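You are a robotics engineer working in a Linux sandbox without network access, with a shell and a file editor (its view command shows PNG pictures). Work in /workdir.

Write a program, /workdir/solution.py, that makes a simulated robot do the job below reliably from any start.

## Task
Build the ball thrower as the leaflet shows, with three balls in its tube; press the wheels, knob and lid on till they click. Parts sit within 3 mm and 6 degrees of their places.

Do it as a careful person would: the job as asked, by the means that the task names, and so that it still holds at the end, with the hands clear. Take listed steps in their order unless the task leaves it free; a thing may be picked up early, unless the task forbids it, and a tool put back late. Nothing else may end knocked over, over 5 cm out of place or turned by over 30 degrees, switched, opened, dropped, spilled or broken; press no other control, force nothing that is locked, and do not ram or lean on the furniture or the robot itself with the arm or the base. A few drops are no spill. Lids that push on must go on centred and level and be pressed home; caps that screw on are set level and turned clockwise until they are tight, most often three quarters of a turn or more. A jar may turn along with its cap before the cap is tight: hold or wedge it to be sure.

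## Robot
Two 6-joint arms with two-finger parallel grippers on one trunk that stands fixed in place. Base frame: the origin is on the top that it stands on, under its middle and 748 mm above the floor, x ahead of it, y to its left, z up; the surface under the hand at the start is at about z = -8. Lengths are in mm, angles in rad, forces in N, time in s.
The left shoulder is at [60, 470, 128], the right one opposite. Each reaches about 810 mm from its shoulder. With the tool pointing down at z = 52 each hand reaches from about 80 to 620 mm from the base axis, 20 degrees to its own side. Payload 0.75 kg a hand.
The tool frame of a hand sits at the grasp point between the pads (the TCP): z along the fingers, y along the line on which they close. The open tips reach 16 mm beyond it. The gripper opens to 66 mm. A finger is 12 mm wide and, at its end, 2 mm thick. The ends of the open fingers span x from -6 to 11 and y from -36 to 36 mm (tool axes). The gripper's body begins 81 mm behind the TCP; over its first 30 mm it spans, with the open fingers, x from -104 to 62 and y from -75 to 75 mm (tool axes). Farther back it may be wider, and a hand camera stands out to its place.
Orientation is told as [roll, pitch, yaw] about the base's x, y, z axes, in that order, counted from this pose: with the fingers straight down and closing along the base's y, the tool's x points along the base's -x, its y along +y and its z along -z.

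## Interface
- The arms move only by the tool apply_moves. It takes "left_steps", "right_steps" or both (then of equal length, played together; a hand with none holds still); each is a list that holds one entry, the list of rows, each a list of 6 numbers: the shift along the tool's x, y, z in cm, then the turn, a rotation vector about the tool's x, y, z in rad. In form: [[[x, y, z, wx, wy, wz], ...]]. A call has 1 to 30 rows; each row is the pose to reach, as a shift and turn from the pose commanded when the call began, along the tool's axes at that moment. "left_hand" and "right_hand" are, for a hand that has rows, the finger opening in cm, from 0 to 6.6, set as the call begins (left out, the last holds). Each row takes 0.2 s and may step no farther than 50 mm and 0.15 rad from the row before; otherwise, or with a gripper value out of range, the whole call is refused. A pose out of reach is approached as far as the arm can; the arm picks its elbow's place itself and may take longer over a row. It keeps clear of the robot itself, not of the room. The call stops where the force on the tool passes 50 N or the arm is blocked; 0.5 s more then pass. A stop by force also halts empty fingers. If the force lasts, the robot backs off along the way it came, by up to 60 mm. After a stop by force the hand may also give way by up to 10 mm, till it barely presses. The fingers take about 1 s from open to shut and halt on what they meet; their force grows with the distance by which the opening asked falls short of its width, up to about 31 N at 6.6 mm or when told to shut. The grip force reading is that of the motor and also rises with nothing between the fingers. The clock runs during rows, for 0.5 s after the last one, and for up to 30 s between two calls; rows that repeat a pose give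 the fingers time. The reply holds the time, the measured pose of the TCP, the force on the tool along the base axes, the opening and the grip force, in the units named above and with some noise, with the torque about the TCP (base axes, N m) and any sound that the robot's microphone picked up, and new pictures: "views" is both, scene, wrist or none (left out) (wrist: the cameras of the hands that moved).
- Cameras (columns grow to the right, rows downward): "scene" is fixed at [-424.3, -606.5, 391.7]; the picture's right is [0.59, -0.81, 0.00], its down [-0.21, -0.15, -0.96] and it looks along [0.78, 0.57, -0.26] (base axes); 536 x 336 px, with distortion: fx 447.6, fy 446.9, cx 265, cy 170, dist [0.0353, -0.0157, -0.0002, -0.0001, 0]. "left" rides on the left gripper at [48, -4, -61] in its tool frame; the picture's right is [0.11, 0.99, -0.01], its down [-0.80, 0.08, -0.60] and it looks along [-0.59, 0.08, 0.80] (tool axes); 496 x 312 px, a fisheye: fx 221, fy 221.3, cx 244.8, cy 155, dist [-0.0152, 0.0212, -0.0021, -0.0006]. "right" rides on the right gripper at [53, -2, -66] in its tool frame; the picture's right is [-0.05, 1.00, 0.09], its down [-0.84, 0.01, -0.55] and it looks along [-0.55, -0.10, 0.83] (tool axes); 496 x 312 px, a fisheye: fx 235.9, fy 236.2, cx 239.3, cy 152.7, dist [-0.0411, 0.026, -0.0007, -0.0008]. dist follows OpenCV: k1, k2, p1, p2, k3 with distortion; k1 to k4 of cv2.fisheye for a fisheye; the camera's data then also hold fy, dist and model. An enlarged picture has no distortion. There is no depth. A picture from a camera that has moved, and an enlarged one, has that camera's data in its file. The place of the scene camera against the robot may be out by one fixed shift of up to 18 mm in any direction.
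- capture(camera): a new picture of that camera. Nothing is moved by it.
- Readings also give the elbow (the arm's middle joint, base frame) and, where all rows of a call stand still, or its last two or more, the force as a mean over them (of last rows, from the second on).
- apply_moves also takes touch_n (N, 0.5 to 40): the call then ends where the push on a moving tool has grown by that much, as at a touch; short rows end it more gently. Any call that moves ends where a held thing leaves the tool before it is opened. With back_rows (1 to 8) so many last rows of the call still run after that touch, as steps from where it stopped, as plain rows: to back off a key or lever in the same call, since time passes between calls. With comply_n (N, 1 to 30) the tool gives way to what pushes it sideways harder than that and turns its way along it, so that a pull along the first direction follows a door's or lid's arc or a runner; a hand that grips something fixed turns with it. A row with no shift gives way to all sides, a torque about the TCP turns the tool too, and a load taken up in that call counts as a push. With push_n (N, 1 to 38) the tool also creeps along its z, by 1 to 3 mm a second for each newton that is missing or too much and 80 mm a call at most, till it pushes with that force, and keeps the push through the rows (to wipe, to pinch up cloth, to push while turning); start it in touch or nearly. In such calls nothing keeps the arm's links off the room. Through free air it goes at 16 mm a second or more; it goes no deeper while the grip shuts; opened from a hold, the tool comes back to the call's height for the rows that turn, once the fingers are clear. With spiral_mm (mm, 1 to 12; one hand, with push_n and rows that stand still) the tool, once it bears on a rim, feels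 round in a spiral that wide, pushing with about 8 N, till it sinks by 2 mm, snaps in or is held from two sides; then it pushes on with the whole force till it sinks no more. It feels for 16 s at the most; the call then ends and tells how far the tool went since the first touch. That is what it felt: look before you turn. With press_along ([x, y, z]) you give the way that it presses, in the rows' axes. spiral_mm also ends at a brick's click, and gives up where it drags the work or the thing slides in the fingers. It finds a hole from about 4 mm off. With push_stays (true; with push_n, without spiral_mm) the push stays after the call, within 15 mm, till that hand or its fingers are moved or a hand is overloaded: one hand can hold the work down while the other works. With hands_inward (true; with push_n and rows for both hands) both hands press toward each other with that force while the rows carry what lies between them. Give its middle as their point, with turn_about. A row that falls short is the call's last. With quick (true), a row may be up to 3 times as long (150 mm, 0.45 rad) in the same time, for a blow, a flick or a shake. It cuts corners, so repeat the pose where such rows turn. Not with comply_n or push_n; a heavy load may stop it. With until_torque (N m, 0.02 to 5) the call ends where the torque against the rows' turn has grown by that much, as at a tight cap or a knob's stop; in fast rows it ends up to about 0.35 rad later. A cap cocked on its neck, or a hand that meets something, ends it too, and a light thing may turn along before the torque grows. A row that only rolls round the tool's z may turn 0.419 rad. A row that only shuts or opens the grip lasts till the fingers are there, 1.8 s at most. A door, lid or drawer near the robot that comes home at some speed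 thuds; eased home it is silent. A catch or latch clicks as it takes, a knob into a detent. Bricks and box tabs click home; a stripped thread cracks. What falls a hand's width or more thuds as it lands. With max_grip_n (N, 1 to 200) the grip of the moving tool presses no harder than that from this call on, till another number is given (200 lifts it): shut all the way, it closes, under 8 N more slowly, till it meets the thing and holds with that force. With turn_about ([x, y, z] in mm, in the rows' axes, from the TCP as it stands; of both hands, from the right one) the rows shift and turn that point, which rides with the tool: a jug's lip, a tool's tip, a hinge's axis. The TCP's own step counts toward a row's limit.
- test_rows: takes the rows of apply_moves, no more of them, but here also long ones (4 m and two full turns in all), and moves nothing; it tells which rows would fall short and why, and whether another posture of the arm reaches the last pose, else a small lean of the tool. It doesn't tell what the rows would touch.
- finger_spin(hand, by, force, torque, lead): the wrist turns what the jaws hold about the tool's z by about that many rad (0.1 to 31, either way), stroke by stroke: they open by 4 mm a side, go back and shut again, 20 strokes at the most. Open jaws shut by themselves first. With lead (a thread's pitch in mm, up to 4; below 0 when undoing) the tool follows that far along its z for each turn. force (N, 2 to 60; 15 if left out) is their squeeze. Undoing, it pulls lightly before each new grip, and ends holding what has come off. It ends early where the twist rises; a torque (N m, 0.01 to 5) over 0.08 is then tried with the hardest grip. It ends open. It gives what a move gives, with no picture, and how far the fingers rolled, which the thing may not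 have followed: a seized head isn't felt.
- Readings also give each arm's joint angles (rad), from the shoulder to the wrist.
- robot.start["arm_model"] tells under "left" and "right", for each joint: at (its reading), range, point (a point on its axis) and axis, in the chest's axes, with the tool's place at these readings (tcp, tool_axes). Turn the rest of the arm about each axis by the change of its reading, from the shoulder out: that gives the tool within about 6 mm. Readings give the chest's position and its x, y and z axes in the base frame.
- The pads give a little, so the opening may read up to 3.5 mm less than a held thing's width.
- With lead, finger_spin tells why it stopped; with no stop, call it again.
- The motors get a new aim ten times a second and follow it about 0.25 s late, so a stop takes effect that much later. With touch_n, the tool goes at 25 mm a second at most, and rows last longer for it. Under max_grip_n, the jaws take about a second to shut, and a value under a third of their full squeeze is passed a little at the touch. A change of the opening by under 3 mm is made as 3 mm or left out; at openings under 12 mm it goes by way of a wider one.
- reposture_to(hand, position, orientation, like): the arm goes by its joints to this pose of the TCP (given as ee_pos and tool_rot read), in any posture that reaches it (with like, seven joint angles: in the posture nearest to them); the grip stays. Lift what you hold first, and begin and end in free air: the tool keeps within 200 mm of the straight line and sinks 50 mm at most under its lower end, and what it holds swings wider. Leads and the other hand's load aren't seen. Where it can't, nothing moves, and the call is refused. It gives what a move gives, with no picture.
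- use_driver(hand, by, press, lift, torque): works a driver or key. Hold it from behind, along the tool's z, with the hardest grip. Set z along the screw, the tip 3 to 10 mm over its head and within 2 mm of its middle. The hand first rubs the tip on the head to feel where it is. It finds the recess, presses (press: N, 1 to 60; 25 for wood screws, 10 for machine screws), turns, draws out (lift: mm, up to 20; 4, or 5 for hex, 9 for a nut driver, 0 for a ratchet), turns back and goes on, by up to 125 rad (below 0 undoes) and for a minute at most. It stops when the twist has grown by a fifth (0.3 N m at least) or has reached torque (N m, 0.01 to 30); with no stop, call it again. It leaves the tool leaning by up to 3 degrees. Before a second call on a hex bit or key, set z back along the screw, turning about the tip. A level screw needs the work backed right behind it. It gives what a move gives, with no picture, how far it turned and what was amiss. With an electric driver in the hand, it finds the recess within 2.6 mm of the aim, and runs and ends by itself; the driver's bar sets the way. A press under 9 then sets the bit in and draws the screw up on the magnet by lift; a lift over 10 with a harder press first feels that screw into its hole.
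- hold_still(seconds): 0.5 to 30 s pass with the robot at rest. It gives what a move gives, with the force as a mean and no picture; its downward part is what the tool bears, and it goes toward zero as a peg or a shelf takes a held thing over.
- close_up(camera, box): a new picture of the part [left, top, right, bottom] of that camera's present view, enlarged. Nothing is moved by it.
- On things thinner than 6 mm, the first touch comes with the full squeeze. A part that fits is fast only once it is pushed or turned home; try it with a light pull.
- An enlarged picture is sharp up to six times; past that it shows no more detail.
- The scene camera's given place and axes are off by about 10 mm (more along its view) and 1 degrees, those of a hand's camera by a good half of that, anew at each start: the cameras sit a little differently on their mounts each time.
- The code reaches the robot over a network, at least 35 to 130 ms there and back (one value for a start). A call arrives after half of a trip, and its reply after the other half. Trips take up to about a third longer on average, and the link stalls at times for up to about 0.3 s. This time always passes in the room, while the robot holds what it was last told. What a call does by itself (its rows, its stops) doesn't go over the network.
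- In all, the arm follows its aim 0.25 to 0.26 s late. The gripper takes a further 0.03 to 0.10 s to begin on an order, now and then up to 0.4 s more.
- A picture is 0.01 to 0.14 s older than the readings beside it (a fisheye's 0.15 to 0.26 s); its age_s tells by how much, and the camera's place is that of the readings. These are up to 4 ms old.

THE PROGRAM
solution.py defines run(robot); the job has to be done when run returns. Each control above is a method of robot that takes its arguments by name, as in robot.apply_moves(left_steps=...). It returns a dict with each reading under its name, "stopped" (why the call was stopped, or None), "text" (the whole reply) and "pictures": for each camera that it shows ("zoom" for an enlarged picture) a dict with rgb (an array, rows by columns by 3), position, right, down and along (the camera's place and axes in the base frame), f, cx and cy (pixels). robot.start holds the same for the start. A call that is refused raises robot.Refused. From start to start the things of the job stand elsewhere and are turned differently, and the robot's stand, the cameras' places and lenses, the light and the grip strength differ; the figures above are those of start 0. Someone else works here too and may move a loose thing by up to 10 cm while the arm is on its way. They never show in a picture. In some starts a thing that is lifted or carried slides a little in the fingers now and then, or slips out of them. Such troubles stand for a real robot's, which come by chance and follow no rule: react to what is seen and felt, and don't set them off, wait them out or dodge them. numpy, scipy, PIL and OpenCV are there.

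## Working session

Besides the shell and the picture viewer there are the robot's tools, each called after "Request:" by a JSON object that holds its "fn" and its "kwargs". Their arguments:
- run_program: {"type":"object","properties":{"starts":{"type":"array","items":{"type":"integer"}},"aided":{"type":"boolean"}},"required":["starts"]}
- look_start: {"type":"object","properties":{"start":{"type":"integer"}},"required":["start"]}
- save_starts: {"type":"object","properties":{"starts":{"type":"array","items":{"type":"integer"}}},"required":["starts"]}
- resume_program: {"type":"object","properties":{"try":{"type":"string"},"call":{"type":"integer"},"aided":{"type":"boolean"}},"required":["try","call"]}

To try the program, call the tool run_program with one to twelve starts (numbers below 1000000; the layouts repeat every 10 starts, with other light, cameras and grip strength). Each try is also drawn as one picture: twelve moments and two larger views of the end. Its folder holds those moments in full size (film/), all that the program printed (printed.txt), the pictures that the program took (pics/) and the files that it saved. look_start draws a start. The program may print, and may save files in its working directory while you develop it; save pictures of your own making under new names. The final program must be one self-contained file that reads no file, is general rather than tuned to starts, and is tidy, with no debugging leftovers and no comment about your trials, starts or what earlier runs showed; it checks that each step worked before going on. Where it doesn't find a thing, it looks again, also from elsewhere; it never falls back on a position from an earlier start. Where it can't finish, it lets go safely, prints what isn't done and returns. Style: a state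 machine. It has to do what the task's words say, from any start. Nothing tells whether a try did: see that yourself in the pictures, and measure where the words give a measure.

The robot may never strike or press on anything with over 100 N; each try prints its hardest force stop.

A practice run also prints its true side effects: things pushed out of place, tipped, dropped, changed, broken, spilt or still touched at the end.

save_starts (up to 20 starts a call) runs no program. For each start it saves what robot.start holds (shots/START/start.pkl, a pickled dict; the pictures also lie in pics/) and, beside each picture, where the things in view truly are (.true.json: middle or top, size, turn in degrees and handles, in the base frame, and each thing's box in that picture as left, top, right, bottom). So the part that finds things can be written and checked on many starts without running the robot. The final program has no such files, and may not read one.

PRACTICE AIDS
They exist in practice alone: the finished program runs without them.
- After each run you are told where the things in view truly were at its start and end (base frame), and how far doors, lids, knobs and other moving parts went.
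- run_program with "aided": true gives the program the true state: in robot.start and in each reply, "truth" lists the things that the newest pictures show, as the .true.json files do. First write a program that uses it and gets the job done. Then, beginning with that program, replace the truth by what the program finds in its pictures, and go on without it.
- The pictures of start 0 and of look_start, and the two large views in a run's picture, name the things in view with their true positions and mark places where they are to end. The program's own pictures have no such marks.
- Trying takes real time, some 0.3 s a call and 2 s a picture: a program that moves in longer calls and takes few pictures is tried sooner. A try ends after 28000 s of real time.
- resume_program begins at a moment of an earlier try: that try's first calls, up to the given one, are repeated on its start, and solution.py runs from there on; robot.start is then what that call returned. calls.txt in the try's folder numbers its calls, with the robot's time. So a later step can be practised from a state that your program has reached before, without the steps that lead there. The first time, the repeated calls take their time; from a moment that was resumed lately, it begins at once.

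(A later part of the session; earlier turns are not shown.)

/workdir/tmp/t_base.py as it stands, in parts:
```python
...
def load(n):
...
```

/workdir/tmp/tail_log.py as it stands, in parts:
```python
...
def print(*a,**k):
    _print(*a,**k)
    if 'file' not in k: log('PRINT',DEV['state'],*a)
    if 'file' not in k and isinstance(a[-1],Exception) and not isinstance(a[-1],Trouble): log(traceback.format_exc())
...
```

Request:
{"fn": "resume_program", "kwargs": {"try": "018_start46", "call": 838, "aided": true}}

```text
start 46: the program ran to its end; ended at 1235 s after 99 calls; force stops 0; side effects: bt ball1 broken; the hand isn't clear of bt ball0; picture: runs/021_start46/film.png
truly, at the start (base frame, mm): thrower base middle [259.0, 22.0, 58.0], turned -89.0 degrees; white ball chute middle [186.0, 290.0, 16.0], turned -85.0 degrees; wheel motor middle [199.0, -140.0, 27.0], turned -118.0 degrees; wheel motor middle [66.0, -117.0, 27.0], turned -143.0 degrees; orange ramp middle [355.0, -255.0, 24.0], turned -70.0 degrees; red wheel guard middle [493.0, -188.0, 39.0], turned -40.0 degrees; battery pack middle [228.0, 399.0, 23.0], turned -60.0 degrees; clear feed tube middle [291.0, 381.0, 60.0], turned -72.0 degrees; yellow practice ball middle [400.0, 407.0, 27.0], turned -98.0 degrees; yellow practice ball middle [389.0, 334.0, 27.0], turned 172.0 degrees; yellow practice ball middle [379.0, 261.0, 27.0], turned -65.0 degrees; green throwing wheel middle [270.0, -173.0, 6.0], turned -111.0 degrees; green throwing wheel middle [360.0, -190.0, 6.0], turned -107.0 degrees; white speed knob middle [286.0, 225.0, 7.0], turned -102.0 degrees; blue tube lid middle [264.0, 295.0, 7.0], turned -95.0 degrees; ball holder middle [389.0, 334.0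, 4.0], turned -98.0 degrees
truly, at the end (base frame, mm): thrower base middle [259.0, 23.0, 58.0], turned -89.0 degrees; white ball chute middle [259.0, 13.0, 45.0], turned -89.0 degrees; wheel motor middle [214.0, -16.0, 55.0], turned -29.0 degrees; wheel motor middle [304.0, -15.0, 55.0], turned 128.0 degrees; orange ramp middle [260.0, -75.0, 52.0], turned -90.0 degrees; red wheel guard middle [259.0, -15.0, 68.0], turned -89.0 degrees; battery pack middle [191.0, 108.0, 51.0], turned -89.0 degrees; clear feed tube middle [258.0, 107.0, 164.0], turned -117.0 degrees; yellow practice ball middle [397.0, 408.0, 27.0], turned -98.0 degrees; yellow practice ball middle [386.0, 335.0, 25.0], turned 157.0 degrees; yellow practice ball middle [376.0, 262.0, 27.0], turned -65.0 degrees; green throwing wheel middle [304.0, -15.0, 77.0], turned 130.0 degrees; green throwing wheel middle [214.0, -16.0, 77.0], turned 148.0 degrees; blue tube lid middle [264.0, 295.0, 7.0], turned -95.0 degrees; ball holder middle [386.0, 335.0, 4.0], turned -98.0 degrees; leaflet middle [593.0, 125.0, 132.0], turned -106.0 degrees
1 34.0/0.8 34.0/0.8 34.0/0.5 34.0/1.2 34.0/0.9 [27.0, 46.0, 27.0] 34.0/1.2 50.3/0.1
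1 35.5/0.7 30.0/9.4 30.3/3.4 30.3/2.3 30.3/3.0 [27.0, 46.0, 27.0] 30.3/3.5 50.3/0.0
1 30.0/3.3 30.0/2.5 30.0/3.3 30.0/2.3 51.1/0.1
1 33.3/3.1 32.6/1.1 32.6/1.4 32.6/1.2 52.5/0.1
1 30.0/2.6 30.0/3.5 30.0/3.3 30.0/3.7 52.9/0.0
1 35.1/4.0 31.4/1.4 31.4/1.2 31.4/1.4 53.3/0.1
1 29.6/3.4 29.6/3.5 29.6/3.6 29.6/3.3 54.4/0.1
1 33.7/0.4 30.0/2.6 30.0/2.6 30.0/2.6 55.1/0.2
1.5 28.9/3.7 heard: crack 28.9/3.4 28.9/3.7 28.9/4.1 55.9/0.1
1.5 32.6/1.1 28.9/8.4 29.2/2.9 29.2/3.3 56.2/0.1
1.5 28.5/3.4 28.5/3.3 28.5/3.3 28.5/3.6 56.6/0.0
1.5 32.2/1.2 28.5/3.2 28.9/2.6 28.9/3.2 57.7/0.1
2 29.2/2.9 29.2/2.0 29.2/3.0 29.2/3.0 58.5/0.1
2 32.2/7.0 31.1/1.4 31.1/0.8 31.1/0.9 59.2/0.1
2 28.9/3.6 28.9/4.0 28.9/3.2 28.9/4.0 59.9/0.0
2 32.6/8.3 28.5/1.8 29.2/3.2 29.2/3.4 59.9/0.1
3 28.9/3.6 28.9/3.9 28.9/4.8 28.9/4.0 60.7/0.1
3 29.6/0.9 29.6/2.0 29.6/2.8 29.6/2.1 61.8/0.1
3 29.2/2.7 29.2/2.7 29.2/2.8 29.2/3.0 62.2/0.0
```

```bash
cd /workdir && cat > solution.py <<'EOF'
def run(robot):
    def show(r):
        return '%.1f/%.1f%s' % (r['left_grip_width'], r['left_grasp_force'], ''.join(' '+l[:16] for l in r.get('text','').split('\n') if l.startswith(('heard','stopped'))))
    row = [0,0,0,0,0,0]
    for w in (36.5,36,35.5,35,34.5,34,33.5,33,32.5,32,31.5,31,30.5,30,29.5,29,28.5):
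      out=[]
      for f in (1,):
        out.append(show(robot.apply_moves(left_steps=[[row]*3], left_hand=(w+3.5)/10, max_grip_n=200)))
        out.append(show(robot.apply_moves(left_steps=[[row]*4], left_hand=w/10, max_grip_n=f)))
        out.append(show(robot.apply_moves(left_steps=[[row]])))
        out.append(show(robot.apply_moves(left_steps=[[row]*3], left_hand=5.0,max_grip_n=200)))
      print(w,*out)
EOF
```

```text
(no output)
```

Request:
{"fn": "resume_program", "kwargs": {"try": "018_start46", "call": 838}}

```text
start 46: the program ran to its end; ended at 1175 s after 68 calls; force stops 0; side effects: bt ball1 broken; the hand isn't clear of bt ball0; picture: runs/022_start46/film.png
truly, at the start (base frame, mm): thrower base middle [259.0, 22.0, 58.0], turned -89.0 degrees; white ball chute middle [186.0, 290.0, 16.0], turned -85.0 degrees; wheel motor middle [199.0, -140.0, 27.0], turned -118.0 degrees; wheel motor middle [66.0, -117.0, 27.0], turned -143.0 degrees; orange ramp middle [355.0, -255.0, 24.0], turned -70.0 degrees; red wheel guard middle [493.0, -188.0, 39.0], turned -40.0 degrees; battery pack middle [228.0, 399.0, 23.0], turned -60.0 degrees; clear feed tube middle [291.0, 381.0, 60.0], turned -72.0 degrees; yellow practice ball middle [400.0, 407.0, 27.0], turned -98.0 degrees; yellow practice ball middle [389.0, 334.0, 27.0], turned 172.0 degrees; yellow practice ball middle [379.0, 261.0, 27.0], turned -65.0 degrees; green throwing wheel middle [270.0, -173.0, 6.0], turned -111.0 degrees; green throwing wheel middle [360.0, -190.0, 6.0], turned -107.0 degrees; white speed knob middle [286.0, 225.0, 7.0], turned -102.0 degrees; blue tube lid middle [264.0, 295.0, 7.0], turned -95.0 degrees; ball holder middle [389.0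, 334.0, 4.0], turned -98.0 degrees
truly, at the end (base frame, mm): thrower base middle [259.0, 23.0, 58.0], turned -89.0 degrees; white ball chute middle [259.0, 13.0, 45.0], turned -89.0 degrees; wheel motor middle [214.0, -16.0, 55.0], turned -29.0 degrees; wheel motor middle [304.0, -15.0, 55.0], turned 128.0 degrees; orange ramp middle [260.0, -75.0, 52.0], turned -90.0 degrees; red wheel guard middle [259.0, -15.0, 68.0], turned -89.0 degrees; battery pack middle [191.0, 108.0, 51.0], turned -89.0 degrees; clear feed tube middle [258.0, 107.0, 164.0], turned -117.0 degrees; yellow practice ball middle [400.0, 406.0, 27.0], turned -98.0 degrees; yellow practice ball middle [389.0, 333.0, 23.0], turned 163.0 degrees; yellow practice ball middle [378.0, 260.0, 27.0], turned -65.0 degrees; green throwing wheel middle [304.0, -15.0, 77.0], turned 130.0 degrees; green throwing wheel middle [214.0, -16.0, 77.0], turned 148.0 degrees; blue tube lid middle [264.0, 295.0, 7.0], turned -95.0 degrees; ball holder middle [389.0, 333.0, 4.0], turned -98.0 degrees; leaflet middle [593.0, 125.0, 132.0], turned -106.0 degrees
36.5 40.0/0.1 37.0/0.6 37.0/0.2 50.0/0.0
36 40.0/0.0 34.8/1.3 stopped in row 4 35.5/0.1 49.6/0.0
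35.5 38.9/0.2 35.9/0.6 35.9/0.3 50.0/0.0
35 38.9/0.0 35.1/0.4 stopped in row 4 35.1/0.1 50.0/0.0
34.5 38.1/0.0 34.8/0.7 heard: crack stopped in row 4 34.8/0.1 50.0/0.0
34 37.7/0.0 34.8/0.7 34.4/0.1 50.3/0.1
33.5 37.4/0.2 31.8/0.9 31.8/0.6 50.0/0.1
33 36.6/0.1 32.9/0.2 stopped in row 4 32.6/1.2 49.6/0.0
32.5 35.5/0.0 32.9/0.6 32.9/0.5 50.0/0.0
32 35.9/0.1 31.8/0.4 stopped in row 4 31.8/0.8 50.0/0.0
31.5 35.1/0.1 31.1/0.1 stopped in row 4 31.4/0.6 49.6/0.1
31 34.4/0.1 26.3/13.6 stopped in row 4 31.4/0.2 50.3/0.0
30.5 33.7/0.1 31.1/0.4 31.1/0.3 50.0/0.1
30 34.0/0.1 30.3/0.9 30.3/1.6 50.3/0.1
29.5 33.3/0.8 29.6/1.1 stopped in row 4 29.6/0.8 50.3/0.1
29 32.6/0.5 30.3/1.1 30.3/0.3 50.3/0.1
28.5 33.3/0.1 30.3/1.1 30.3/0.7 50.3/0.2
```

```bash
cd /workdir && cat > solution.py <<'EOF'
def run(robot):
    def show(r):
        return '%.1f/%.1f%s' % (r['left_grip_width'], r['left_grasp_force'], ''.join(' '+l[:16] for l in r.get('text','').split('\n') if l.startswith(('heard','stopped'))))
    row = [0,0,0,0,0,0]
    for w in (36,35.5,35,34.5,34,33.5,33,32.5,32,31.5,31,30.5,30,29.5,29,28.5,28,27):
      out=[]
      for pre in (True,False):
        if pre: out.append(show(robot.apply_moves(left_steps=[[row]*3], left_hand=3.95)))
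        out.append(show(robot.apply_moves(left_steps=[[row]*4], left_hand=w/10)))
        out.append(show(robot.apply_moves(left_steps=[[row]])))
        robot.apply_moves(left_steps=[[row]*3], left_hand=5.2);out.append('|')
      print(w,*out)
EOF
```

```text
(no output)
```

Request:
{"fn": "resume_program", "kwargs": {"try": "018_start46", "call": 838}}

```text
start 46: the program ran to its end; ended at 1245 s after 126 calls; force stops 0; side effects: bt ball1 broken; the hand isn't clear of bt ball1; picture: runs/023_start46/film.png
truly, at the start (base frame, mm): thrower base middle [259.0, 22.0, 58.0], turned -89.0 degrees; white ball chute middle [186.0, 290.0, 16.0], turned -85.0 degrees; wheel motor middle [199.0, -140.0, 27.0], turned -118.0 degrees; wheel motor middle [66.0, -117.0, 27.0], turned -143.0 degrees; orange ramp middle [355.0, -255.0, 24.0], turned -70.0 degrees; red wheel guard middle [493.0, -188.0, 39.0], turned -40.0 degrees; battery pack middle [228.0, 399.0, 23.0], turned -60.0 degrees; clear feed tube middle [291.0, 381.0, 60.0], turned -72.0 degrees; yellow practice ball middle [400.0, 407.0, 27.0], turned -98.0 degrees; yellow practice ball middle [389.0, 334.0, 27.0], turned 172.0 degrees; yellow practice ball middle [379.0, 261.0, 27.0], turned -65.0 degrees; green throwing wheel middle [270.0, -173.0, 6.0], turned -111.0 degrees; green throwing wheel middle [360.0, -190.0, 6.0], turned -107.0 degrees; white speed knob middle [286.0, 225.0, 7.0], turned -102.0 degrees; blue tube lid middle [264.0, 295.0, 7.0], turned -95.0 degrees; ball holder middle [389.0, 334.0, 4.0], turned -98.0 degrees
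truly, at the end (base frame, mm): thrower base middle [259.0, 23.0, 58.0], turned -89.0 degrees; white ball chute middle [259.0, 13.0, 45.0], turned -89.0 degrees; wheel motor middle [214.0, -16.0, 55.0], turned -29.0 degrees; wheel motor middle [304.0, -15.0, 55.0], turned 128.0 degrees; orange ramp middle [260.0, -75.0, 52.0], turned -90.0 degrees; red wheel guard middle [259.0, -15.0, 68.0], turned -89.0 degrees; battery pack middle [191.0, 108.0, 51.0], turned -89.0 degrees; clear feed tube middle [258.0, 107.0, 164.0], turned -117.0 degrees; yellow practice ball middle [397.0, 400.0, 27.0], turned -98.0 degrees; yellow practice ball middle [386.0, 328.0, 20.0], turned 136.0 degrees; yellow practice ball middle [375.0, 255.0, 27.0], turned -65.0 degrees; green throwing wheel middle [304.0, -15.0, 77.0], turned 130.0 degrees; green throwing wheel middle [214.0, -16.0, 77.0], turned 148.0 degrees; blue tube lid middle [264.0, 295.0, 7.0], turned -95.0 degrees; ball holder middle [386.0, 327.0, 4.0], turned -98.0 degrees; leaflet middle [593.0, 125.0, 132.0], turned -106.0 degrees
36 40.0/0.1 35.9/0.8 stopped in row 4 35.9/0.0 | 34.8/1.4 stopped in row 3 34.4/1.0 |
35.5 39.6/0.0 34.4/1.5 stopped in row 4 34.0/0.5 | 35.5/1.4 stopped in row 4 35.5/0.3 |
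35 39.2/0.1 33.7/1.4 stopped in row 2 33.7/1.5 | 34.0/1.3 stopped in row 3 33.7/1.2 |
34.5 40.0/0.1 32.9/2.8 stopped in row 4 35.1/0.8 | 32.9/2.2 stopped in row 2 32.6/1.5 |
34 39.6/0.0 32.6/3.2 stopped in row 4 32.2/2.3 | 32.6/2.2 stopped in row 3 32.6/1.9 |
33.5 39.6/0.1 32.2/2.7 stopped in row 2 32.2/2.0 | 31.4/4.0 stopped in row 2 32.9/1.8 |
33 39.2/0.1 31.1/5.1 stopped in row 2 32.9/0.0 heard: crack | 32.2/1.2 stopped in row 4 32.2/0.6 |
32.5 39.2/0.1 32.6/0.8 stopped in row 4 32.2/0.4 | 31.8/1.7 stopped in row 3 31.8/1.2 |
32 39.6/0.1 31.8/0.8 stopped in row 4 31.8/1.1 | 30.3/2.2 stopped in row 3 30.3/1.6 |
31.5 39.2/0.0 30.0/2.7 stopped in row 2 30.0/1.8 | 31.4/0.2 stopped in row 3 31.4/0.5 |
31 39.6/0.0 31.1/0.7 stopped in row 2 31.1/0.2 | 30.3/1.8 stopped in row 4 30.3/1.1 |
30.5 39.2/0.1 28.9/1.8 stopped in row 4 31.1/1.3 | 30.0/2.1 stopped in row 3 29.6/1.0 |
30 39.6/0.1 29.2/1.7 stopped in row 4 30.0/0.6 | 28.9/2.1 stopped in row 4 30.3/0.3 |
29.5 39.2/0.0 29.2/0.5 stopped in row 4 29.6/0.7 | 29.2/1.7 stopped in row 3 29.6/0.0 |
29 39.6/0.1 28.9/1.4 stopped in row 4 28.9/1.5 | 28.1/1.2 stopped in row 3 29.2/1.0 |
28.5 39.2/0.0 28.5/0.3 stopped in row 4 28.9/1.1 | 27.0/1.8 stopped in row 3 28.1/0.0 |
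28 39.2/0.0 27.4/1.3 stopped in row 2 27.8/0.1 | 28.1/0.4 28.1/0.4 |
27 38.9/0.2 27.0/0.1 27.0/0.1 | 27.0/0.1 27.0/0.1 |
```

```bash
cd /workdir && cat > tmp/ballw.py <<'EOF'
import pickle,glob,sys,numpy as np
for f in sorted(glob.glob('runs/01[568]_*/log.pkl')):
    S,st=pickle.load(open(f,'rb'))
    w=[(s['opening']) for s in S if s.get('held') is not None and any(k=='ball' and me for k,_,me in s['loose'])]
    m=[(s['opening']) for s in S if s.get('held') is not None and any(k=='tube' and me for k,_,me in s['loose'])]
    if w: print(f[5:16],'ball %.1f'%(S[-1]['scale']*40),w[:9],'tube %.1f'%(49*S[-1]['scale']),m[:1])
EOF
python3 tmp/ballw.py
```

```text
015_start30 ball 42.7 [36.4, 36.4, 36.4, 36.4, 36.4, 36.4, 36.4, 36.4, 36.4] tube 52.3 [50.8]
015_start31 ball 42.0 [35.6, 35.6, 35.6, 35.6, 35.6, 35.6, 35.6, 35.6, 35.6] tube 51.4 [50.0]
015_start32 ball 38.1 [32.9, 32.9, 32.9, 33.2, 33.2, 33.2, 32.9, 32.9, 32.9] tube 46.7 [45.3]
015_start34 ball 40.2 [33.4, 33.4, 33.4, 33.4, 33.4, 33.4, 33.4, 33.4, 33.4] tube 49.3 [47.7]
015_start35 ball 37.0 [29.9, 29.6, 29.6, 29.9, 29.6, 29.6] tube 45.4 [43.9]
015_start36 ball 38.1 [33.9, 33.9, 33.9, 33.9, 33.9, 33.9, 34.0, 34.0, 34.0] tube 46.7 [45.6]
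015_start38 ball 41.3 [34.8, 34.8, 34.8, 35.1, 35.1, 35.1, 35.1, 35.1, 35.1] tube 50.6 [49.9]
016_start40 ball 42.6 [36.0, 36.0, 36.0, 36.0, 36.0, 36.0, 36.2, 36.2, 36.2] tube 52.2 [50.8]
016_start41 ball 42.0 [35.3, 35.3, 35.3, 35.3, 35.3, 35.3, 35.3, 35.3, 35.3] tube 51.4 [50.4]
016_start42 ball 38.1 [32.3, 32.3, 32.3, 31.9, 31.9, 31.9, 32.3, 32.3, 32.3] tube 46.7 [45.2]
016_start44 ball 40.2 [33.3, 33.3, 33.3, 33.3, 33.3, 33.3, 33.3, 33.3, 33.3] tube 49.3 [48.1]
016_start45 ball 37.1 [30.3, 30.3, 30.3, 30.3, 30.3, 30.3, 30.3, 30.3, 30.3] tube 45.4 [44.0]
016_start46 ball 38.2 [20.0, 20.0, 21.8, 22.9, 22.9] tube 46.7 [45.9]
016_start47 ball 40.2 [34.1, 34.1, 34.1, 34.1, 34.1, 34.1, 34.1, 34.1, 34.1] tube 49.2 [48.4]
016_start48 ball 41.4 [38.0, 38.0, 38.0, 38.0, 38.0, 38.0, 38.0, 38.0, 38.0] tube 50.7 [50.2]
016_start49 ball 39.7 [35.7, 35.7, 35.7, 35.7, 35.7, 35.7, 36.0, 36.0, 36.0] tube 48.7 [47.1]
018_start46 ball 38.2 [35.1, 35.1, 35.1] tube 46.8 [45.9]
018_start50 ball 42.7 [41.1, 41.1, 41.1, 40.7, 40.3, 40.3, 41.1, 41.1, 41.1] tube 52.3 [50.7]
018_start51 ball 42.0 [38.4, 38.4, 38.4, 39.5, 39.5, 39.5, 38.4, 38.4, 38.4] tube 51.4 [50.2]
018_start54 ball 40.3 [36.8, 36.8, 36.8, 37.7, 37.7, 37.7, 37.7, 37.7, 37.7] tube 49.3 [47.6]
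018_start55 ball 37.1 [33.7, 33.7, 33.7] tube 45.4 [43.9]
018_start57 ball 40.2 [37.0, 37.0, 37.0, 37.0, 37.0, 37.0, 37.0, 37.0, 37.0] tube 49.3 [48.2]
018_start58 ball 41.4 [37.5, 37.5, 37.5, 37.5, 37.5, 37.5, 37.8, 37.8, 37.8] tube 50.7 [50.0]
018_start59 ball 39.7 [36.3, 36.3, 36.3, 36.0, 36.0, 36.0, 36.3, 36.3, 36.3] tube 48.6 [47.2]
```

```bash
cd /workdir && cat > solution.py <<'EOF'
def run(robot):
    def show(r):
        return '%.1f/%.1f%s' % (r['left_grip_width'], r['left_grasp_force'], ''.join(' '+l[:16] for l in r.get('text','').split('\n') if l.startswith(('heard','stopped'))))
    row = [0,0,0,0,0,0]
    for k,f in enumerate((1,1,1,1,1,1,2,2,2,3,3,4,4,6,6,7.9,7.9,10,12,15,20,200)):
        t=robot.apply_moves(left_steps=[[row]])['t']
        r=robot.apply_moves(left_steps=[[row]*(1 if k%2 else 9)], left_hand=0, max_grip_n=f);out=['%.1fs'%(r['t']-t),show(r)]
        for i in range(3): out.append(show(robot.apply_moves(left_steps=[[row]])))
        robot.apply_moves(left_steps=[[row]*4], left_hand=5.0+0.07*k)
        print(f,*out)
EOF
```

```text
(no output)
```

Request:
{"fn": "resume_program", "kwargs": {"try": "018_start55", "call": 962}}

```text
start 55: the program ran to its end; ended at 1420 s after 132 calls; force stops 0; side effects: bt ball1 broken; the hand isn't clear of bt ball2; picture: runs/024_start55/film.png
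truly, at the start (base frame, mm): thrower base middle [368.0, 1.0, 54.0], turned -91.0 degrees; white ball chute middle [100.0, 135.0, 14.0], turned -93.0 degrees; wheel motor middle [199.0, -110.0, 24.0], turned -79.0 degrees; wheel motor middle [129.0, -229.0, 24.0], turned -112.0 degrees; orange ramp middle [163.0, 358.0, 21.0], turned 165.0 degrees; red wheel guard middle [405.0, -261.0, 36.0], turned -13.0 degrees; battery pack middle [262.0, -256.0, 20.0], turned 8.0 degrees; clear feed tube middle [259.0, 337.0, 56.0], turned -113.0 degrees; yellow practice ball middle [488.0, 315.0, 23.0], turned -109.0 degrees; yellow practice ball middle [465.0, 247.0, 23.0], turned -109.0 degrees; yellow practice ball middle [442.0, 179.0, 23.0], turned -50.0 degrees; green throwing wheel middle [152.0, -177.0, 4.0], turned -74.0 degrees; green throwing wheel middle [326.0, -193.0, 4.0], turned -65.0 degrees; white speed knob middle [184.0, 129.0, 5.0], turned -68.0 degrees; blue tube lid middle [323.0, 317.0, 4.0], turned -131.0 degrees; leaflet middle [593.0, -53.0, 136.0], turned -92.0 degrees
truly, at the end (base frame, mm): thrower base middle [368.0, 2.0, 54.0], turned -91.0 degrees; white ball chute middle [368.0, -7.0, 42.0], turned 89.0 degrees; wheel motor middle [411.0, -36.0, 51.0], turned -156.0 degrees; wheel motor middle [324.0, -35.0, 51.0], turned -172.0 degrees; orange ramp middle [367.0, -92.0, 49.0], turned -91.0 degrees; red wheel guard middle [368.0, -35.0, 64.0], turned -91.0 degrees; battery pack middle [304.0, 86.0, 48.0], turned 89.0 degrees; clear feed tube middle [370.0, 83.0, 156.0], turned -128.0 degrees; yellow practice ball middle [487.0, 316.0, 23.0], turned -109.0 degrees; yellow practice ball middle [466.0, 246.0, 13.0], turned -118.0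 degrees; yellow practice ball middle [441.0, 180.0, 23.0], turned -50.0 degrees; green throwing wheel middle [411.0, -36.0, 73.0], turned -104.0 degrees; green throwing wheel middle [324.0, -35.0, 73.0], turned -81.0 degrees; white speed knob middle [305.0, 21.0, 37.0], turned -84.0 degrees; blue tube lid middle [323.0, 317.0, 4.0], turned -131.0 degrees; ball holder middle [464.0, 248.0, 2.0], turned -109.0 degrees
1 3.6s 34.3/1.0 34.3/1.0 34.3/0.5 34.3/0.4
1 2.0s 34.6/9.8 31.7/2.6 31.4/2.3 31.4/2.3
1 3.9s 30.4/3.0 30.0/3.5 30.0/3.4 30.0/3.4
1 2.0s 33.7/0.4 33.3/0.9 33.3/0.4 33.3/0.7
1 4.1s 28.7/9.6 28.1/3.1 heard: crack 28.1/3.4 28.1/3.5
1 2.1s 31.7/0.6 31.4/0.2 31.4/1.1 31.4/0.9
2 3.8s 28.4/3.2 28.4/4.0 28.4/3.4 28.4/3.5
2 2.4s 31.0/0.9 27.1/9.2 26.7/4.0 26.7/3.9
2 4.5s 26.7/4.0 26.7/3.3 26.7/3.4 26.7/3.7
3 2.4s 28.7/4.8 27.7/2.1 27.7/1.8 27.7/2.8
3 4.2s 26.7/3.8 26.7/4.2 26.7/3.7 26.7/3.9
4 2.7s 27.7/5.7 26.4/4.2 26.4/4.0 26.4/4.4
4 4.2s 26.4/4.4 26.4/4.5 26.4/4.5 26.4/4.4
6 2.6s 28.1/6.4 26.7/4.0 26.7/3.6 26.7/4.0
6 4.4s 26.7/3.9 26.7/4.0 26.7/3.9 26.7/4.6
7.9 2.9s 27.1/5.6 25.7/6.9 25.7/7.1 25.7/7.0
7.9 4.3s 25.7/6.8 25.7/6.7 25.7/7.3 25.7/7.3
10 3.8s 25.7/8.2 25.7/8.4 25.7/7.6 25.7/8.8
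12 4.6s 24.1/9.6 23.1/9.3 23.1/9.6 22.8/9.5
15 3.3s 21.1/13.6 19.1/13.0 18.2/12.6 18.2/12.6
20 4.0s 14.5/17.2 13.9/17.8 13.9/17.5 13.5/18.2
200 1.4s 12.9/33.1 12.9/32.7 12.9/33.1 12.9/32.6
```

Request:
{"fn": "resume_program", "kwargs": {"try": "018_start57", "call": 745}}

```text
start 57: the program ran to its end; ended at 1145 s after 132 calls; force stops 0; side effects: the hand isn't clear of bt ball0; picture: runs/025_start57/film.png
truly, at the start (base frame, mm): thrower base middle [361.0, 104.0, 63.0], turned -90.0 degrees; white ball chute middle [213.0, 352.0, 19.0], turned -59.0 degrees; wheel motor middle [151.0, 49.0, 30.0], turned -107.0 degrees; wheel motor middle [313.0, -209.0, 30.0], turned -128.0 degrees; orange ramp middle [417.0, -176.0, 27.0], turned -64.0 degrees; red wheel guard middle [497.0, -137.0, 43.0], turned 11.0 degrees; battery pack middle [269.0, 500.0, 26.0], turned -126.0 degrees; clear feed tube middle [304.0, 423.0, 65.0], turned -106.0 degrees; yellow practice ball middle [397.0, 452.0, 29.0], turned -74.0 degrees; yellow practice ball middle [418.0, 381.0, 29.0], turned -101.0 degrees; yellow practice ball middle [438.0, 311.0, 29.0], turned -119.0 degrees; green throwing wheel middle [320.0, -120.0, 8.0], turned -80.0 degrees; green throwing wheel middle [394.0, -92.0, 8.0], turned -79.0 degrees; white speed knob middle [335.0, 281.0, 9.0], turned -79.0 degrees; blue tube lid middle [301.0, 338.0, 9.0], turned -80.0 degrees; ball holder middle [418.0, 381.0, 6.0], turned -74.0 degrees
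truly, at the end (base frame, mm): thrower base middle [361.0, 104.0, 63.0], turned -90.0 degrees; white ball chute middle [362.0, 93.0, 49.0], turned 90.0 degrees; wheel motor middle [408.0, 64.0, 60.0], turned -33.0 degrees; wheel motor middle [314.0, 64.0, 60.0], turned 20.0 degrees; orange ramp middle [361.0, 2.0, 57.0], turned -90.0 degrees; red wheel guard middle [362.0, 64.0, 73.0], turned -90.0 degrees; battery pack middle [292.0, 194.0, 56.0], turned -90.0 degrees; clear feed tube middle [362.0, 192.0, 173.0], turned -136.0 degrees; yellow practice ball middle [397.0, 452.0, 29.0], turned -74.0 degrees; yellow practice ball middle [418.0, 382.0, 29.0], turned -101.0 degrees; yellow practice ball middle [438.0, 312.0, 29.0], turned -119.0 degrees; green throwing wheel middle [408.0, 64.0, 83.0], turned -49.0 degrees; green throwing wheel middle [314.0, 64.0, 83.0], turned -66.0 degrees; white speed knob middle [293.0, 124.0, 44.0], turned -49.0 degrees; blue tube lid middle [301.0, 338.0, 9.0], turned -80.0 degrees; ball holder middle [418.0, 382.0, 6.0], turned -74.0 degrees
1 3.5s 38.8/1.0 38.8/1.4 38.8/1.0 38.8/1.2
1 1.5s 38.5/1.4 38.5/1.0 38.5/2.0 38.5/1.4
1 3.1s 39.0/1.0 39.0/1.4 39.0/0.8 39.0/1.1
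1 1.5s 39.5/0.6 39.5/0.6 39.5/0.9 39.5/0.4
1 3.4s 38.2/2.1 38.2/1.0 38.2/1.5 38.2/1.5
1 1.8s 38.8/0.7 38.8/1.3 38.8/1.1 38.8/0.9
2 3.4s 38.5/2.1 38.5/1.5 38.5/1.3 38.5/1.4
2 1.8s 38.0/2.1 38.0/2.4 38.0/2.4 38.0/1.7
2 3.6s 38.0/1.5 38.0/2.6 38.0/2.4 38.0/1.7
3 1.9s 38.0/1.3 38.0/1.9 38.0/1.7 38.0/1.5
3 3.7s 38.0/2.4 38.0/2.4 38.0/2.2 38.0/2.3
4 1.9s 37.5/5.7 36.8/3.9 36.8/3.8 36.8/4.2
4 3.7s 37.0/3.5 37.0/3.4 37.0/3.9 37.0/3.4
6 2.2s 36.8/3.8 36.8/3.9 36.8/3.6 36.8/4.2
6 3.9s 36.2/4.3 36.2/5.0 36.2/4.3 36.2/4.5
7.9 2.5s 36.0/6.7 35.5/6.4 35.5/6.1 35.5/6.5
7.9 4.1s 35.5/6.5 35.5/7.1 35.5/6.8 35.5/6.8
10 1.9s 36.0/7.9 34.8/8.7 34.8/8.9 34.8/9.3
12 3.5s 34.2/11.7 34.2/10.8 34.2/10.9 34.2/11.1
15 1.7s 34.2/12.9 33.8/13.3 33.8/14.3 33.8/14.5
20 3.4s 33.0/17.0 33.0/17.5 33.0/17.6 33.0/17.9
200 1.7s 32.5/23.4 32.5/23.8 32.5/23.6 32.5/24.0
```

```bash
cd /workdir && cat > solution.py <<'EOF'
def run(robot):
    def show(r):
        return '%.1f/%.1f%s' % (r['left_grip_width'], r['left_grasp_force'], ''.join(' '+l[:16].replace('stopped in row ','S') for l in r.get('text','').split('\n') if l.startswith(('heard','stopped'))))
    row = [0,0,0,0,0,0]
    for w in (37,36.5,36,35.5,35,35,34.5,34.5,34,34,33.5,33.5,33,33,32.5,32.5,32,32):
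        out=[show(robot.apply_moves(left_steps=[[row]*2], left_hand=(w+3.3)/10)),'>']
        out.append(show(robot.apply_moves(left_steps=[[row]], left_hand=w/10)))
        for i in range(3): out.append(show(robot.hold_still(seconds=0.5)))
        out.append('up')
        r=robot.apply_moves(left_steps=[[[0,0,-.3*i,0,0,0] for i in range(1,7)]],views='wrist'); out.append(show(r)); out.append(str(max(t['centre'][2] for t in r['truth'] if 'practice' in t['name'])))
        if r['stopped']: print(w,*out);break
        out.append(show(robot.apply_moves(left_steps=[[[0,0,.3*i,0,0,0] for i in range(1,7)]])))
        print(w,*out)
        if 'crack' in str(out): break
EOF
```

```text
(no output)
```

Request:
{"fn": "resume_program", "kwargs": {"try": "018_start55", "call": 962, "aided": true}}

```text
start 55: the program ran to its end; ended at 1394 s after 126 calls; force stops 0; side effects: the hand isn't clear of bt ball1; picture: runs/026_start55/film.png
truly, at the start (base frame, mm): thrower base middle [368.0, 1.0, 54.0], turned -91.0 degrees; white ball chute middle [100.0, 135.0, 14.0], turned -93.0 degrees; wheel motor middle [199.0, -110.0, 24.0], turned -79.0 degrees; wheel motor middle [129.0, -229.0, 24.0], turned -112.0 degrees; orange ramp middle [163.0, 358.0, 21.0], turned 165.0 degrees; red wheel guard middle [405.0, -261.0, 36.0], turned -13.0 degrees; battery pack middle [262.0, -256.0, 20.0], turned 8.0 degrees; clear feed tube middle [259.0, 337.0, 56.0], turned -113.0 degrees; yellow practice ball middle [488.0, 315.0, 23.0], turned -109.0 degrees; yellow practice ball middle [465.0, 247.0, 23.0], turned -109.0 degrees; yellow practice ball middle [442.0, 179.0, 23.0], turned -50.0 degrees; green throwing wheel middle [152.0, -177.0, 4.0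], turned -74.0 degrees; green throwing wheel middle [326.0, -193.0, 4.0], turned -65.0 degrees; white speed knob middle [184.0, 129.0, 5.0], turned -68.0 degrees; blue tube lid middle [323.0, 317.0, 4.0], turned -131.0 degrees; leaflet middle [593.0, -53.0, 136.0], turned -92.0 degrees
truly, at the end (base frame, mm): thrower base middle [368.0, 2.0, 54.0], turned -91.0 degrees; white ball chute middle [368.0, -7.0, 42.0], turned 89.0 degrees; wheel motor middle [411.0, -36.0, 51.0], turned -156.0 degrees; wheel motor middle [324.0, -35.0, 51.0], turned -172.0 degrees; orange ramp middle [367.0, -92.0, 49.0], turned -91.0 degrees; red wheel guard middle [368.0, -35.0, 64.0], turned -91.0 degrees; battery pack middle [304.0, 86.0, 48.0], turned 89.0 degrees; clear feed tube middle [370.0, 83.0, 156.0], turned -128.0 degrees; yellow practice ball middle [470.0, 326.0, 23.0], turned -108.0 degrees; yellow practice ball middle [447.0, 258.0, 23.0], turned 98.0 degrees; yellow practice ball middle [424.0, 190.0, 23.0], turned -50.0 degrees; green throwing wheel middle [411.0, -36.0, 73.0], turned -104.0 degrees; green throwing wheel middle [324.0, -35.0, 73.0], turned -81.0 degrees; white speed knob middle [305.0, 21.0, 37.0], turned -84.0 degrees; blue tube lid middle [323.0, 317.0, 4.0], turned -131.0 degrees; ball holder middle [447.0, 258.0, 2.0], turned -108.0 degrees
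37 39.9/0.1 > 37.0/0.6 37.0/0.0 37.0/0.0 37.0/0.1 up 37.0/0.5 26.0 37.0/0.4
36.5 40.3/0.1 > 36.3/0.8 36.0/0.0 36.0/0.2 36.0/0.3 up 36.0/0.4 26.0 36.3/0.7
36 39.3/0.1 > 37.0/0.1 37.0/0.1 37.0/0.0 37.0/0.1 up 37.0/0.0 23.0 37.0/0.1
35.5 37.0/0.1 > 37.0/0.1 37.0/0.1 37.0/0.0 37.0/0.1 up 37.0/0.1 23.0 37.0/0.1
35 37.0/0.0 > 34.3/1.1 S1 34.3/0.9 34.3/0.2 34.3/0.7 up 34.3/1.2 31.0 34.3/0.8
35 38.3/0.1 > 33.7/0.5 33.3/1.0 33.3/0.9 33.3/0.9 up 33.3/1.3 26.0 33.3/1.0
34.5 37.3/0.1 > 34.6/0.2 34.6/0.1 34.6/0.1 34.6/0.0 up 34.6/0.0 25.0 34.6/0.2
34.5 37.6/0.1 > 34.6/0.1 34.6/0.1 34.6/0.1 34.6/0.0 up 34.6/0.2 29.0 34.6/0.1
34 37.6/0.0 > 34.6/0.0 34.6/0.2 34.6/0.1 34.6/0.0 up 34.0/0.0 23.0 34.0/0.1
34 37.0/0.1 > 34.0/0.0 34.0/0.0 34.0/0.0 34.0/0.1 up 34.0/0.2 27.0 34.0/0.1
33.5 37.0/0.1 > 34.0/0.2 34.0/0.1 34.0/0.1 34.0/0.0 up 34.0/0.1 27.0 34.0/0.0
33.5 37.0/0.1 > 34.0/0.2 34.0/0.1 34.0/0.0 34.0/0.0 up 34.0/0.0 23.0 34.0/0.1
33 37.0/0.0 > 33.0/0.0 33.0/0.1 33.0/0.0 33.0/0.1 up 33.0/0.1 29.0 33.0/0.1
33 36.0/0.1 > 33.0/0.1 33.0/0.1 33.0/0.1 33.0/0.1 up 33.0/0.1 24.0 33.0/0.1
32.5 36.0/0.0 > 33.0/0.1 33.0/0.1 33.0/0.0 33.0/0.0 up 33.0/0.0 23.0 33.0/0.1
32.5 36.0/0.0 > 33.0/0.0 33.0/0.0 33.0/0.0 33.0/0.0 up 33.0/0.1 23.0 33.0/0.1
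32 36.0/0.0 > 32.0/0.0 32.0/0.1 32.0/0.1 32.0/0.0 up 32.0/0.1 23.0 32.0/0.1
32 35.0/0.0 > 32.0/0.1 32.0/0.1 32.0/0.1 32.0/0.0 up 32.0/0.1 23.0 32.0/0.0
```

```bash
cd /workdir && sed -n 1,60p src/d_kin.py && sed -n 74,114p src/d_kin.py && cat tmp/dev.py tmp/drops.py
```

```text
# ---------------------------------------------------------------- kinematics and calibration

JOINTS = [0, 1, 3, 4, 5, 6]


def read_pose(reply, hand):
    roll, pitch, yaw = reply[hand + "_tool_rot"]
    frame = pose(reply[hand + "_ee_pos"])
    frame[:3, :3] = turn((0, 0, yaw)) @ turn((0, pitch, 0)) @ turn((roll, 0, 0)) @ np.diag([-1.0, 1.0, -1.0])
    return frame


def tool_pose(position, yaw, lean=0.0):
    """The tool pointing down, its camera behind it as seen along yaw, its tips leaning ahead."""
    return pose(position, (0, 0, yaw)) @ pose(vector=(0, np.pi - lean, 0))


class Chain:
    """One arm's geometry, with the errors of its joint readings and the true place of its camera."""

    def __init__(self, start, hand):
        model = start["arm_model"][hand]
        points = np.array(model["point"] + [model["tcp"]]) + np.round(start["chest position"])
        self.shoulder = points[1]
        self.upper, self.fore, self.wrist = norm(points[[3, 5, 7]] - points[[1, 3, 5]])
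        zero = (self.angles(read_pose(start, hand)) - np.array(start[hand + "_joint angles"])[JOINTS]) * (0, 1, 1, 0, 1, 0)
        self.low, self.high = np.array(model["range"])[JOINTS].T + zero
        self.low[2] = 0.2
        self.offsets = np.zeros(6)
        self.mount = inverse(read_pose(start, hand)) @ View(start["pictures"][hand]).told

    def frames(self, angles):
        frame, found = pose(self.shoulder), []
        for angle, axis, length in zip(angles, (2, 1, 1, 2, 1, 2), (0, self.upper, self.fore, 0, 0, self.wrist)):
            found.append((frame[:3, 3], frame[:3, axis]))
            frame = frame @ pose(vector=np.eye(3)[axis] * angle)
            frame[:3, 3] += frame[:3, 2] * length
        return frame, found

    def tool(self, angles):
        return self.frames(angles)[0]

    def jacobian(self, angles, point):
        origins, axes = (np.array(column) for column in zip(*self.frames(angles)[1]))
        return np.r_[np.cross(axes, point - origins).T, axes.T]

    def angles(self, tool):
        """Joint angles for one pose or a stack of poses; beyond reach the elbow comes out straight."""
        wrist = tool[..., :3, 3] - tool[..., :3, 2] * self.wrist - self.shoulder
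        swing = np.arctan2(wrist[..., 1], wrist[..., 0])
        bend = np.arccos(np.clip((norm(wrist) ** 2 - self.upper ** 2 - self.fore ** 2) / (2 * self.upper * self.fore), -1, 1))
        lift = (np.arctan2(norm(wrist[..., :2]), wrist[..., 2])
                - np.arctan2(self.fore * np.sin(bend), self.upper + self.fore * np.cos(bend)))
        level = np.stack([-np.sin(swing), np.cos(swing), 0 * swing], -1)
        along = np.stack([np.sin(lift + bend) * np.cos(swing), np.sin(lift + bend) * np.sin(swing), np.cos(lift + bend)], -1)
        rest = np.stack([np.cross(level, along), level, along], -2) @ tool[..., :3, :3]
        return np.stack([swing, lift, bend, np.arctan2(rest[..., 1, 2], rest[..., 0, 2]),
                         np.arccos(np.clip(rest[..., 2, 2], -1, 1)), np.arctan2(rest[..., 2, 1], -rest[..., 2, 0])], -1)

    def readings(self, tool):
    def line(self, start, goal, stride):
        """Joint readings along a straight line, turning the way that the joints allow."""
        first, last = self.angles(start), self.angles(goal)
        swept = sum(norm(gap(*(self.tool(first + (last - first) * (n + end) / 4) for end in (0, 1)))[3:]) for n in range(4))
        count = int(max(norm(gap(goal, start)[:3]) / stride, swept / 0.085)) + 1
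        shares = np.arange(1, count + 1)[:, None] / count
        frames = np.array([self.tool(angles) for angles in first + (last - first) * shares])
        frames[:, :3, 3] = start[:3, 3] + (goal[:3, 3] - start[:3, 3]) * shares
        return np.clip(self.readings(frames), self.low + 0.06, self.high - 0.06)

    def find_camera(self, picture, opening):
        """Places the camera on the hand by where the fingers appear in its picture."""
        view = View(picture, self.mount)
        fingers = Body(finger_tips(opening), np.eye(4))
        outline = Outline(view, fingers, density=10)
        grid = np.arange(-20, 21, 2.0)
        shifts = np.array(list(itertools.product(grid, grid[3:-3], grid)))
        pixels = view.project(outline.local + shifts[:, None])
        outward = 4 * outline.across * np.sign(outline.change[:, :1])
        contrast = np.log((view.colours(pixels + outward).max(-1) + 15) / (view.colours(pixels - outward).max(-1) + 15))
        fingers.frame = pose(shifts[contrast.clip(-0.7, 0.7).mean(1).argmax()])
        fit = Fit([view], fingers, stiffness(7, 0.006), spans=(6, 4, 3, 2, 2), anchor=np.eye(4))
        if fit.share > 0.5:
            self.mount = inverse(fingers.frame) @ self.mount
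        return fit.share > 0.5


class Shot(View):
    """A picture of a hand's camera, with the joint readings that it was taken at."""

    def __init__(self, picture, chain, read, opening):
        super().__init__(picture)
        self.chain, self.read = chain, read
        self.fingers = [Body(finger_covers(opening))]
        self.place()

    def place(self):
        self.fingers[0].frame = self.chain.tool(self.read + self.chain.offsets)
        self.frame = self.fingers[0].frame @ self.chain.mount


import os
os.environ['OMP_NUM_THREADS']='1';os.environ['OPENBLAS_NUM_THREADS']='1'
import glob,sys,pickle,time,json,os
sys.path.insert(0,'/workdir/tmp')
from mont import mont
for _f in sorted(glob.glob('/workdir/src/[a-y]_*.py')): exec(compile(open(_f).read(),_f,'exec'))
np.set_printoptions(precision=2,suppress=True,linewidth=200)
def draw(view,bodies,others=(),z=2,density=3,crop=None):
    im=cv2.resize(np.clip(view.rgb,0,255).astype(np.uint8)[:,:,::-1],None,fx=z,fy=z,interpolation=cv2.INTER_CUBIC)
    allp=[]
    for b in bodies:
        o=Outline(view,b,[x for x in list(bodies)+list(others) if x is not b],density)
        P=(view.project(b.world(o.local))+.5)*z-.5;allp.append(P)
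        for p,e in zip(P,o.either):
            cv2.circle(im,(int(p[0]*16),int(p[1]*16)),12,(255,0,255) if e else (0,255,255),-1,cv2.LINE_AA,4)
    if crop and len(allp[0]):
        P=allp[0];c=(P.min(0)+P.max(0))/2;h=max((P.max(0)-P.min(0)).max()/2+10*z,40)
        im=cv2.resize(cv2.getRectSubPix(im,(int(2*h),int(2*h)),tuple(map(float,c))),(crop,crop),interpolation=cv2.INTER_AREA)
    return im
def tframe(t): return flat_pose(t['centre'][0],t['centre'][1],t['foot_top_z'][0],np.radians(t['yaw']))
from scipy.spatial.transform import Rotation as Ro
def toolpose(r,h):
    T=np.eye(4);T[:3,:3]=Ro.from_euler('xyz',r[h+'_tool_rot']).as_matrix()@np.diag([-1,1,-1.]);T[:3,3]=r[h+'_ee_pos'];return T
def paramfit(build,P,items,free,spans,sig=3.,verbose=True,density=5):
    """items: dicts with views, body, prior, anchor, others, arg"""
    P=dict(P);P0=dict(P)
    for span in spans:
        n=len(free);H=np.eye(n)/sig**2;g=np.array([(P0[k]-P[k])/sig**2 for k in free]);back=[];cache={};allr=[]
        for it in items:
            arg=it.get('arg',())
            if arg not in cache: cache[arg]=(build(P,*arg),[build({**P,k:P[k]+1e-6} ,*arg) for k in free])
            S,SP=cache[arg];b=it['body'];b.solids=S;A=[];B=[];sh=[];st=[]
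            for vi,v in enumerate(it['views']):
                o=Outline(v,b,it['others'][vi] if 'others' in it else (),density)
                if len(o.local)<5: continue
                sp=density*max(norm(v.eye-b.frame[:3,3]),60)/v.focal[0]/b.scale;le=b.local(v.eye)
                pts=b.world(o.local);px=v.project(pts)
                slope=np.einsum('nkc,nc->nk',v.project(pts[:,None]+.01*np.eye(3))-px[:,None],o.across)/.01
                E0=[s.edges(le,sp)[0] for s in S];cols=[]
                for Sp in SP:
                    E=[]
                    for s0,s,e0 in zip(S,Sp,E0):
                        same=all(np.array_equal(getattr(s,a,0),getattr(s0,a,0)) for a in('corners','rings','origin','radius'))
                        e=e0 if same else s.edges(le,sp)[0]
                        E.append(e if e.shape==e0.shape else e0)
                    d=(np.vstack(E)[o.index]-o.local)/1e-6;d[norm(d)>50]=0
                    cols.append(((d*b.scale@b.frame[:3,:3].T)*slope).sum(1))
                A.append(np.c_[slope,np.cross(pts-b.frame[:3,3],slope)]);B.append(np.array(cols).T);s_,t_=o.search(px,span);sh.append(s_);st.append(t_)
            if not A: continue
            A=np.vstack(A);B=np.vstack(B);sh=np.concatenate(sh);st=np.concatenate(st)
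            w=np.clip((st-1)/6,0,1)/(1+(sh/max(.8,.5*span))**2)**2/max(1,.3*span)**2;allr.append(sh[st>3])
            Haa=A.T@(A*w[:,None])+it['prior'];Hab=A.T@(B*w[:,None]);ga=A.T@(w*sh)+it['prior']@gap(it['anchor'],b.frame)
            Hi=np.linalg.inv(Haa);H+=B.T@(B*w[:,None])-Hab.T@Hi@Hab;g+=B.T@(w*sh)-Hab.T@Hi@ga;back.append((b,Hi,Hab,ga))
        d=np.linalg.solve(H,g)
        for k,x in zip(free,d): P[k]+=x
        for b,Hi,Hab,ga in back: b.frame=nudged(b.frame,Hi@(ga-Hab@d))
        allr=np.concatenate(allr)
        if verbose: print(span,'med',np.median(np.abs(allr)).round(3),'in1',(np.abs(allr)<1).mean().round(3),flush=True)
    sd=np.sqrt(np.diag(np.linalg.inv(H)))
    print(', '.join(f'{k}={P[k]:.2f}'+(f'(±{s:.1f})' if s>.15 else '') for k,s in zip(free,sd)))
    for it in items: it['body'].solids=build(P,*it.get('arg',()))
    return P
KINDS={k.name:k for k in(CHUTE,MOTOR,WHEEL,RAMP,GUARD,KNOB,BATTERY,TUBE,BALL,LID,HOLDER)}
def kind_of(name):
    return BATTERY if 'battery' in name else KINDS.get(name.split()[-1])
class Run:
    def __init__(s,name):
        s.dir=glob.glob(f'/workdir/runs/{name}')[0];s.S,s.start=pickle.load(open(s.dir+'/log.pkl','rb'))
        s.chains={h:Chain(s.start,h) for h in('left','right')}
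        caps=[int(l.split()[0]) for l in open(s.dir+'/calls.txt') if 'capture' in l]
        fs=sorted([f for f in glob.glob(s.dir+'/pics/*.png') if '/000_' not in f],key=lambda f:int(os.path.basename(f).split('_')[0]))
        s.files=dict(zip(caps[::-1],fs[::-1]))
        for d in s.S: s.chains[d['hand']].offsets,s.chains[d['hand']].mount=d['offsets'],d['mount']
    def shot(s,d):
        v=Shot({**d['pic'],'rgb':cv2.imread(s.files[d['n']])[:,:,::-1]},s.chains[d['hand']],d['read'],d['opening']);v.n=d['n'];return v
    def bench(s,d):
        b=Bench(list(s.chains.values()));b.base.frame,b.base.scale=d['base'],d['scale'];b.fitted=leaflet_steps()[:d['done']];th=None
        for n,f,me in d['loose']:
            b.loose.append(Thing(KINDS[n],f,b.scale));th=b.loose[-1] if me else th
        return b,th
    def survey(s,rnd=0):
        D=[d for d in s.S if d['state']=='survey' and d['round']==rnd];nxt=s.S[min([d is D[-1] for d in s.S].index(True)+1,len(s.S)-1)]
        T={(t['name'],tuple(t['centre'])):t for d in D for t in d['truth'] or []}
        return [s.shot(d) for d in D],s.bench(nxt)[0],list(T.values())
from dev import *
import re,collections
def drops(pattern):
    out=[]
    for n in sorted(glob.glob(f'/workdir/runs/{pattern}')):
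        S,_=pickle.load(open(n+'/log.pkl','rb'));L=open(n+'/log.txt').read()
        for m in re.finditer(r'(\d+) DROP (\w+) \[(.*?)\] over base \[(.*?)\] (\d+) (\d+)',L):
            c=int(m[1]);k=KINDS[m[2]];p=np.array(m[3].split(),float);after=[d for d in S if d['n']>c and d['state']=='survey']
            if not after: continue
            D=[d for d in after if d['round']==after[0]['round']]
            T={tuple(t['centre']):t for d in D for t in d['truth'] or [] if kind_of(t['name']) is k}
            prev=[d for d in S if d['n']<c][-1];known=[apply(f,UP*k.size[2]/2) for nm,f,me in prev['loose'] if nm==k.name and not me]
            before=[np.array(t['centre']) for d in S if d['n']<c and d['state'] in('survey','check') for t in d['truth'] or [] if kind_of(t['name']) is k and t['centre'][2]>45] if k in(MOTOR,WHEEL) else []
            ts=[t for t in T.values() if all(norm(t['centre']-q)>14 for q in known+before)] or list(T.values())
            out.append(dict(run=os.path.basename(n),n=c,kind=k.name,at=p,rel=np.array(m[4].split(),float),k=int(m[5]),K=int(m[6]),round=D[0]['round'],t=ts[-1] if ts else None,moving=len(ts),table=prev['base'][2,3]))
    return out
if __name__=='__main__':
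    O=collections.defaultdict(list)
    for d in drops(sys.argv[1]):
        t=d['t'];O[d['kind']].append('%s:h%d%s>'%(d['run'][-2:],d['at'][2]-d['table'],'B'*bool(abs(d['rel'][0])<150 and abs(d['rel'][1])<115))+('gone' if t is None else 't%d z%d d%d'%(t['tilt'],t['foot_top_z'][0]-d['table'],norm(t['centre'][:2]-d['at'][:2]))))
    for k,v in O.items(): print(k,' | '.join(v))
```

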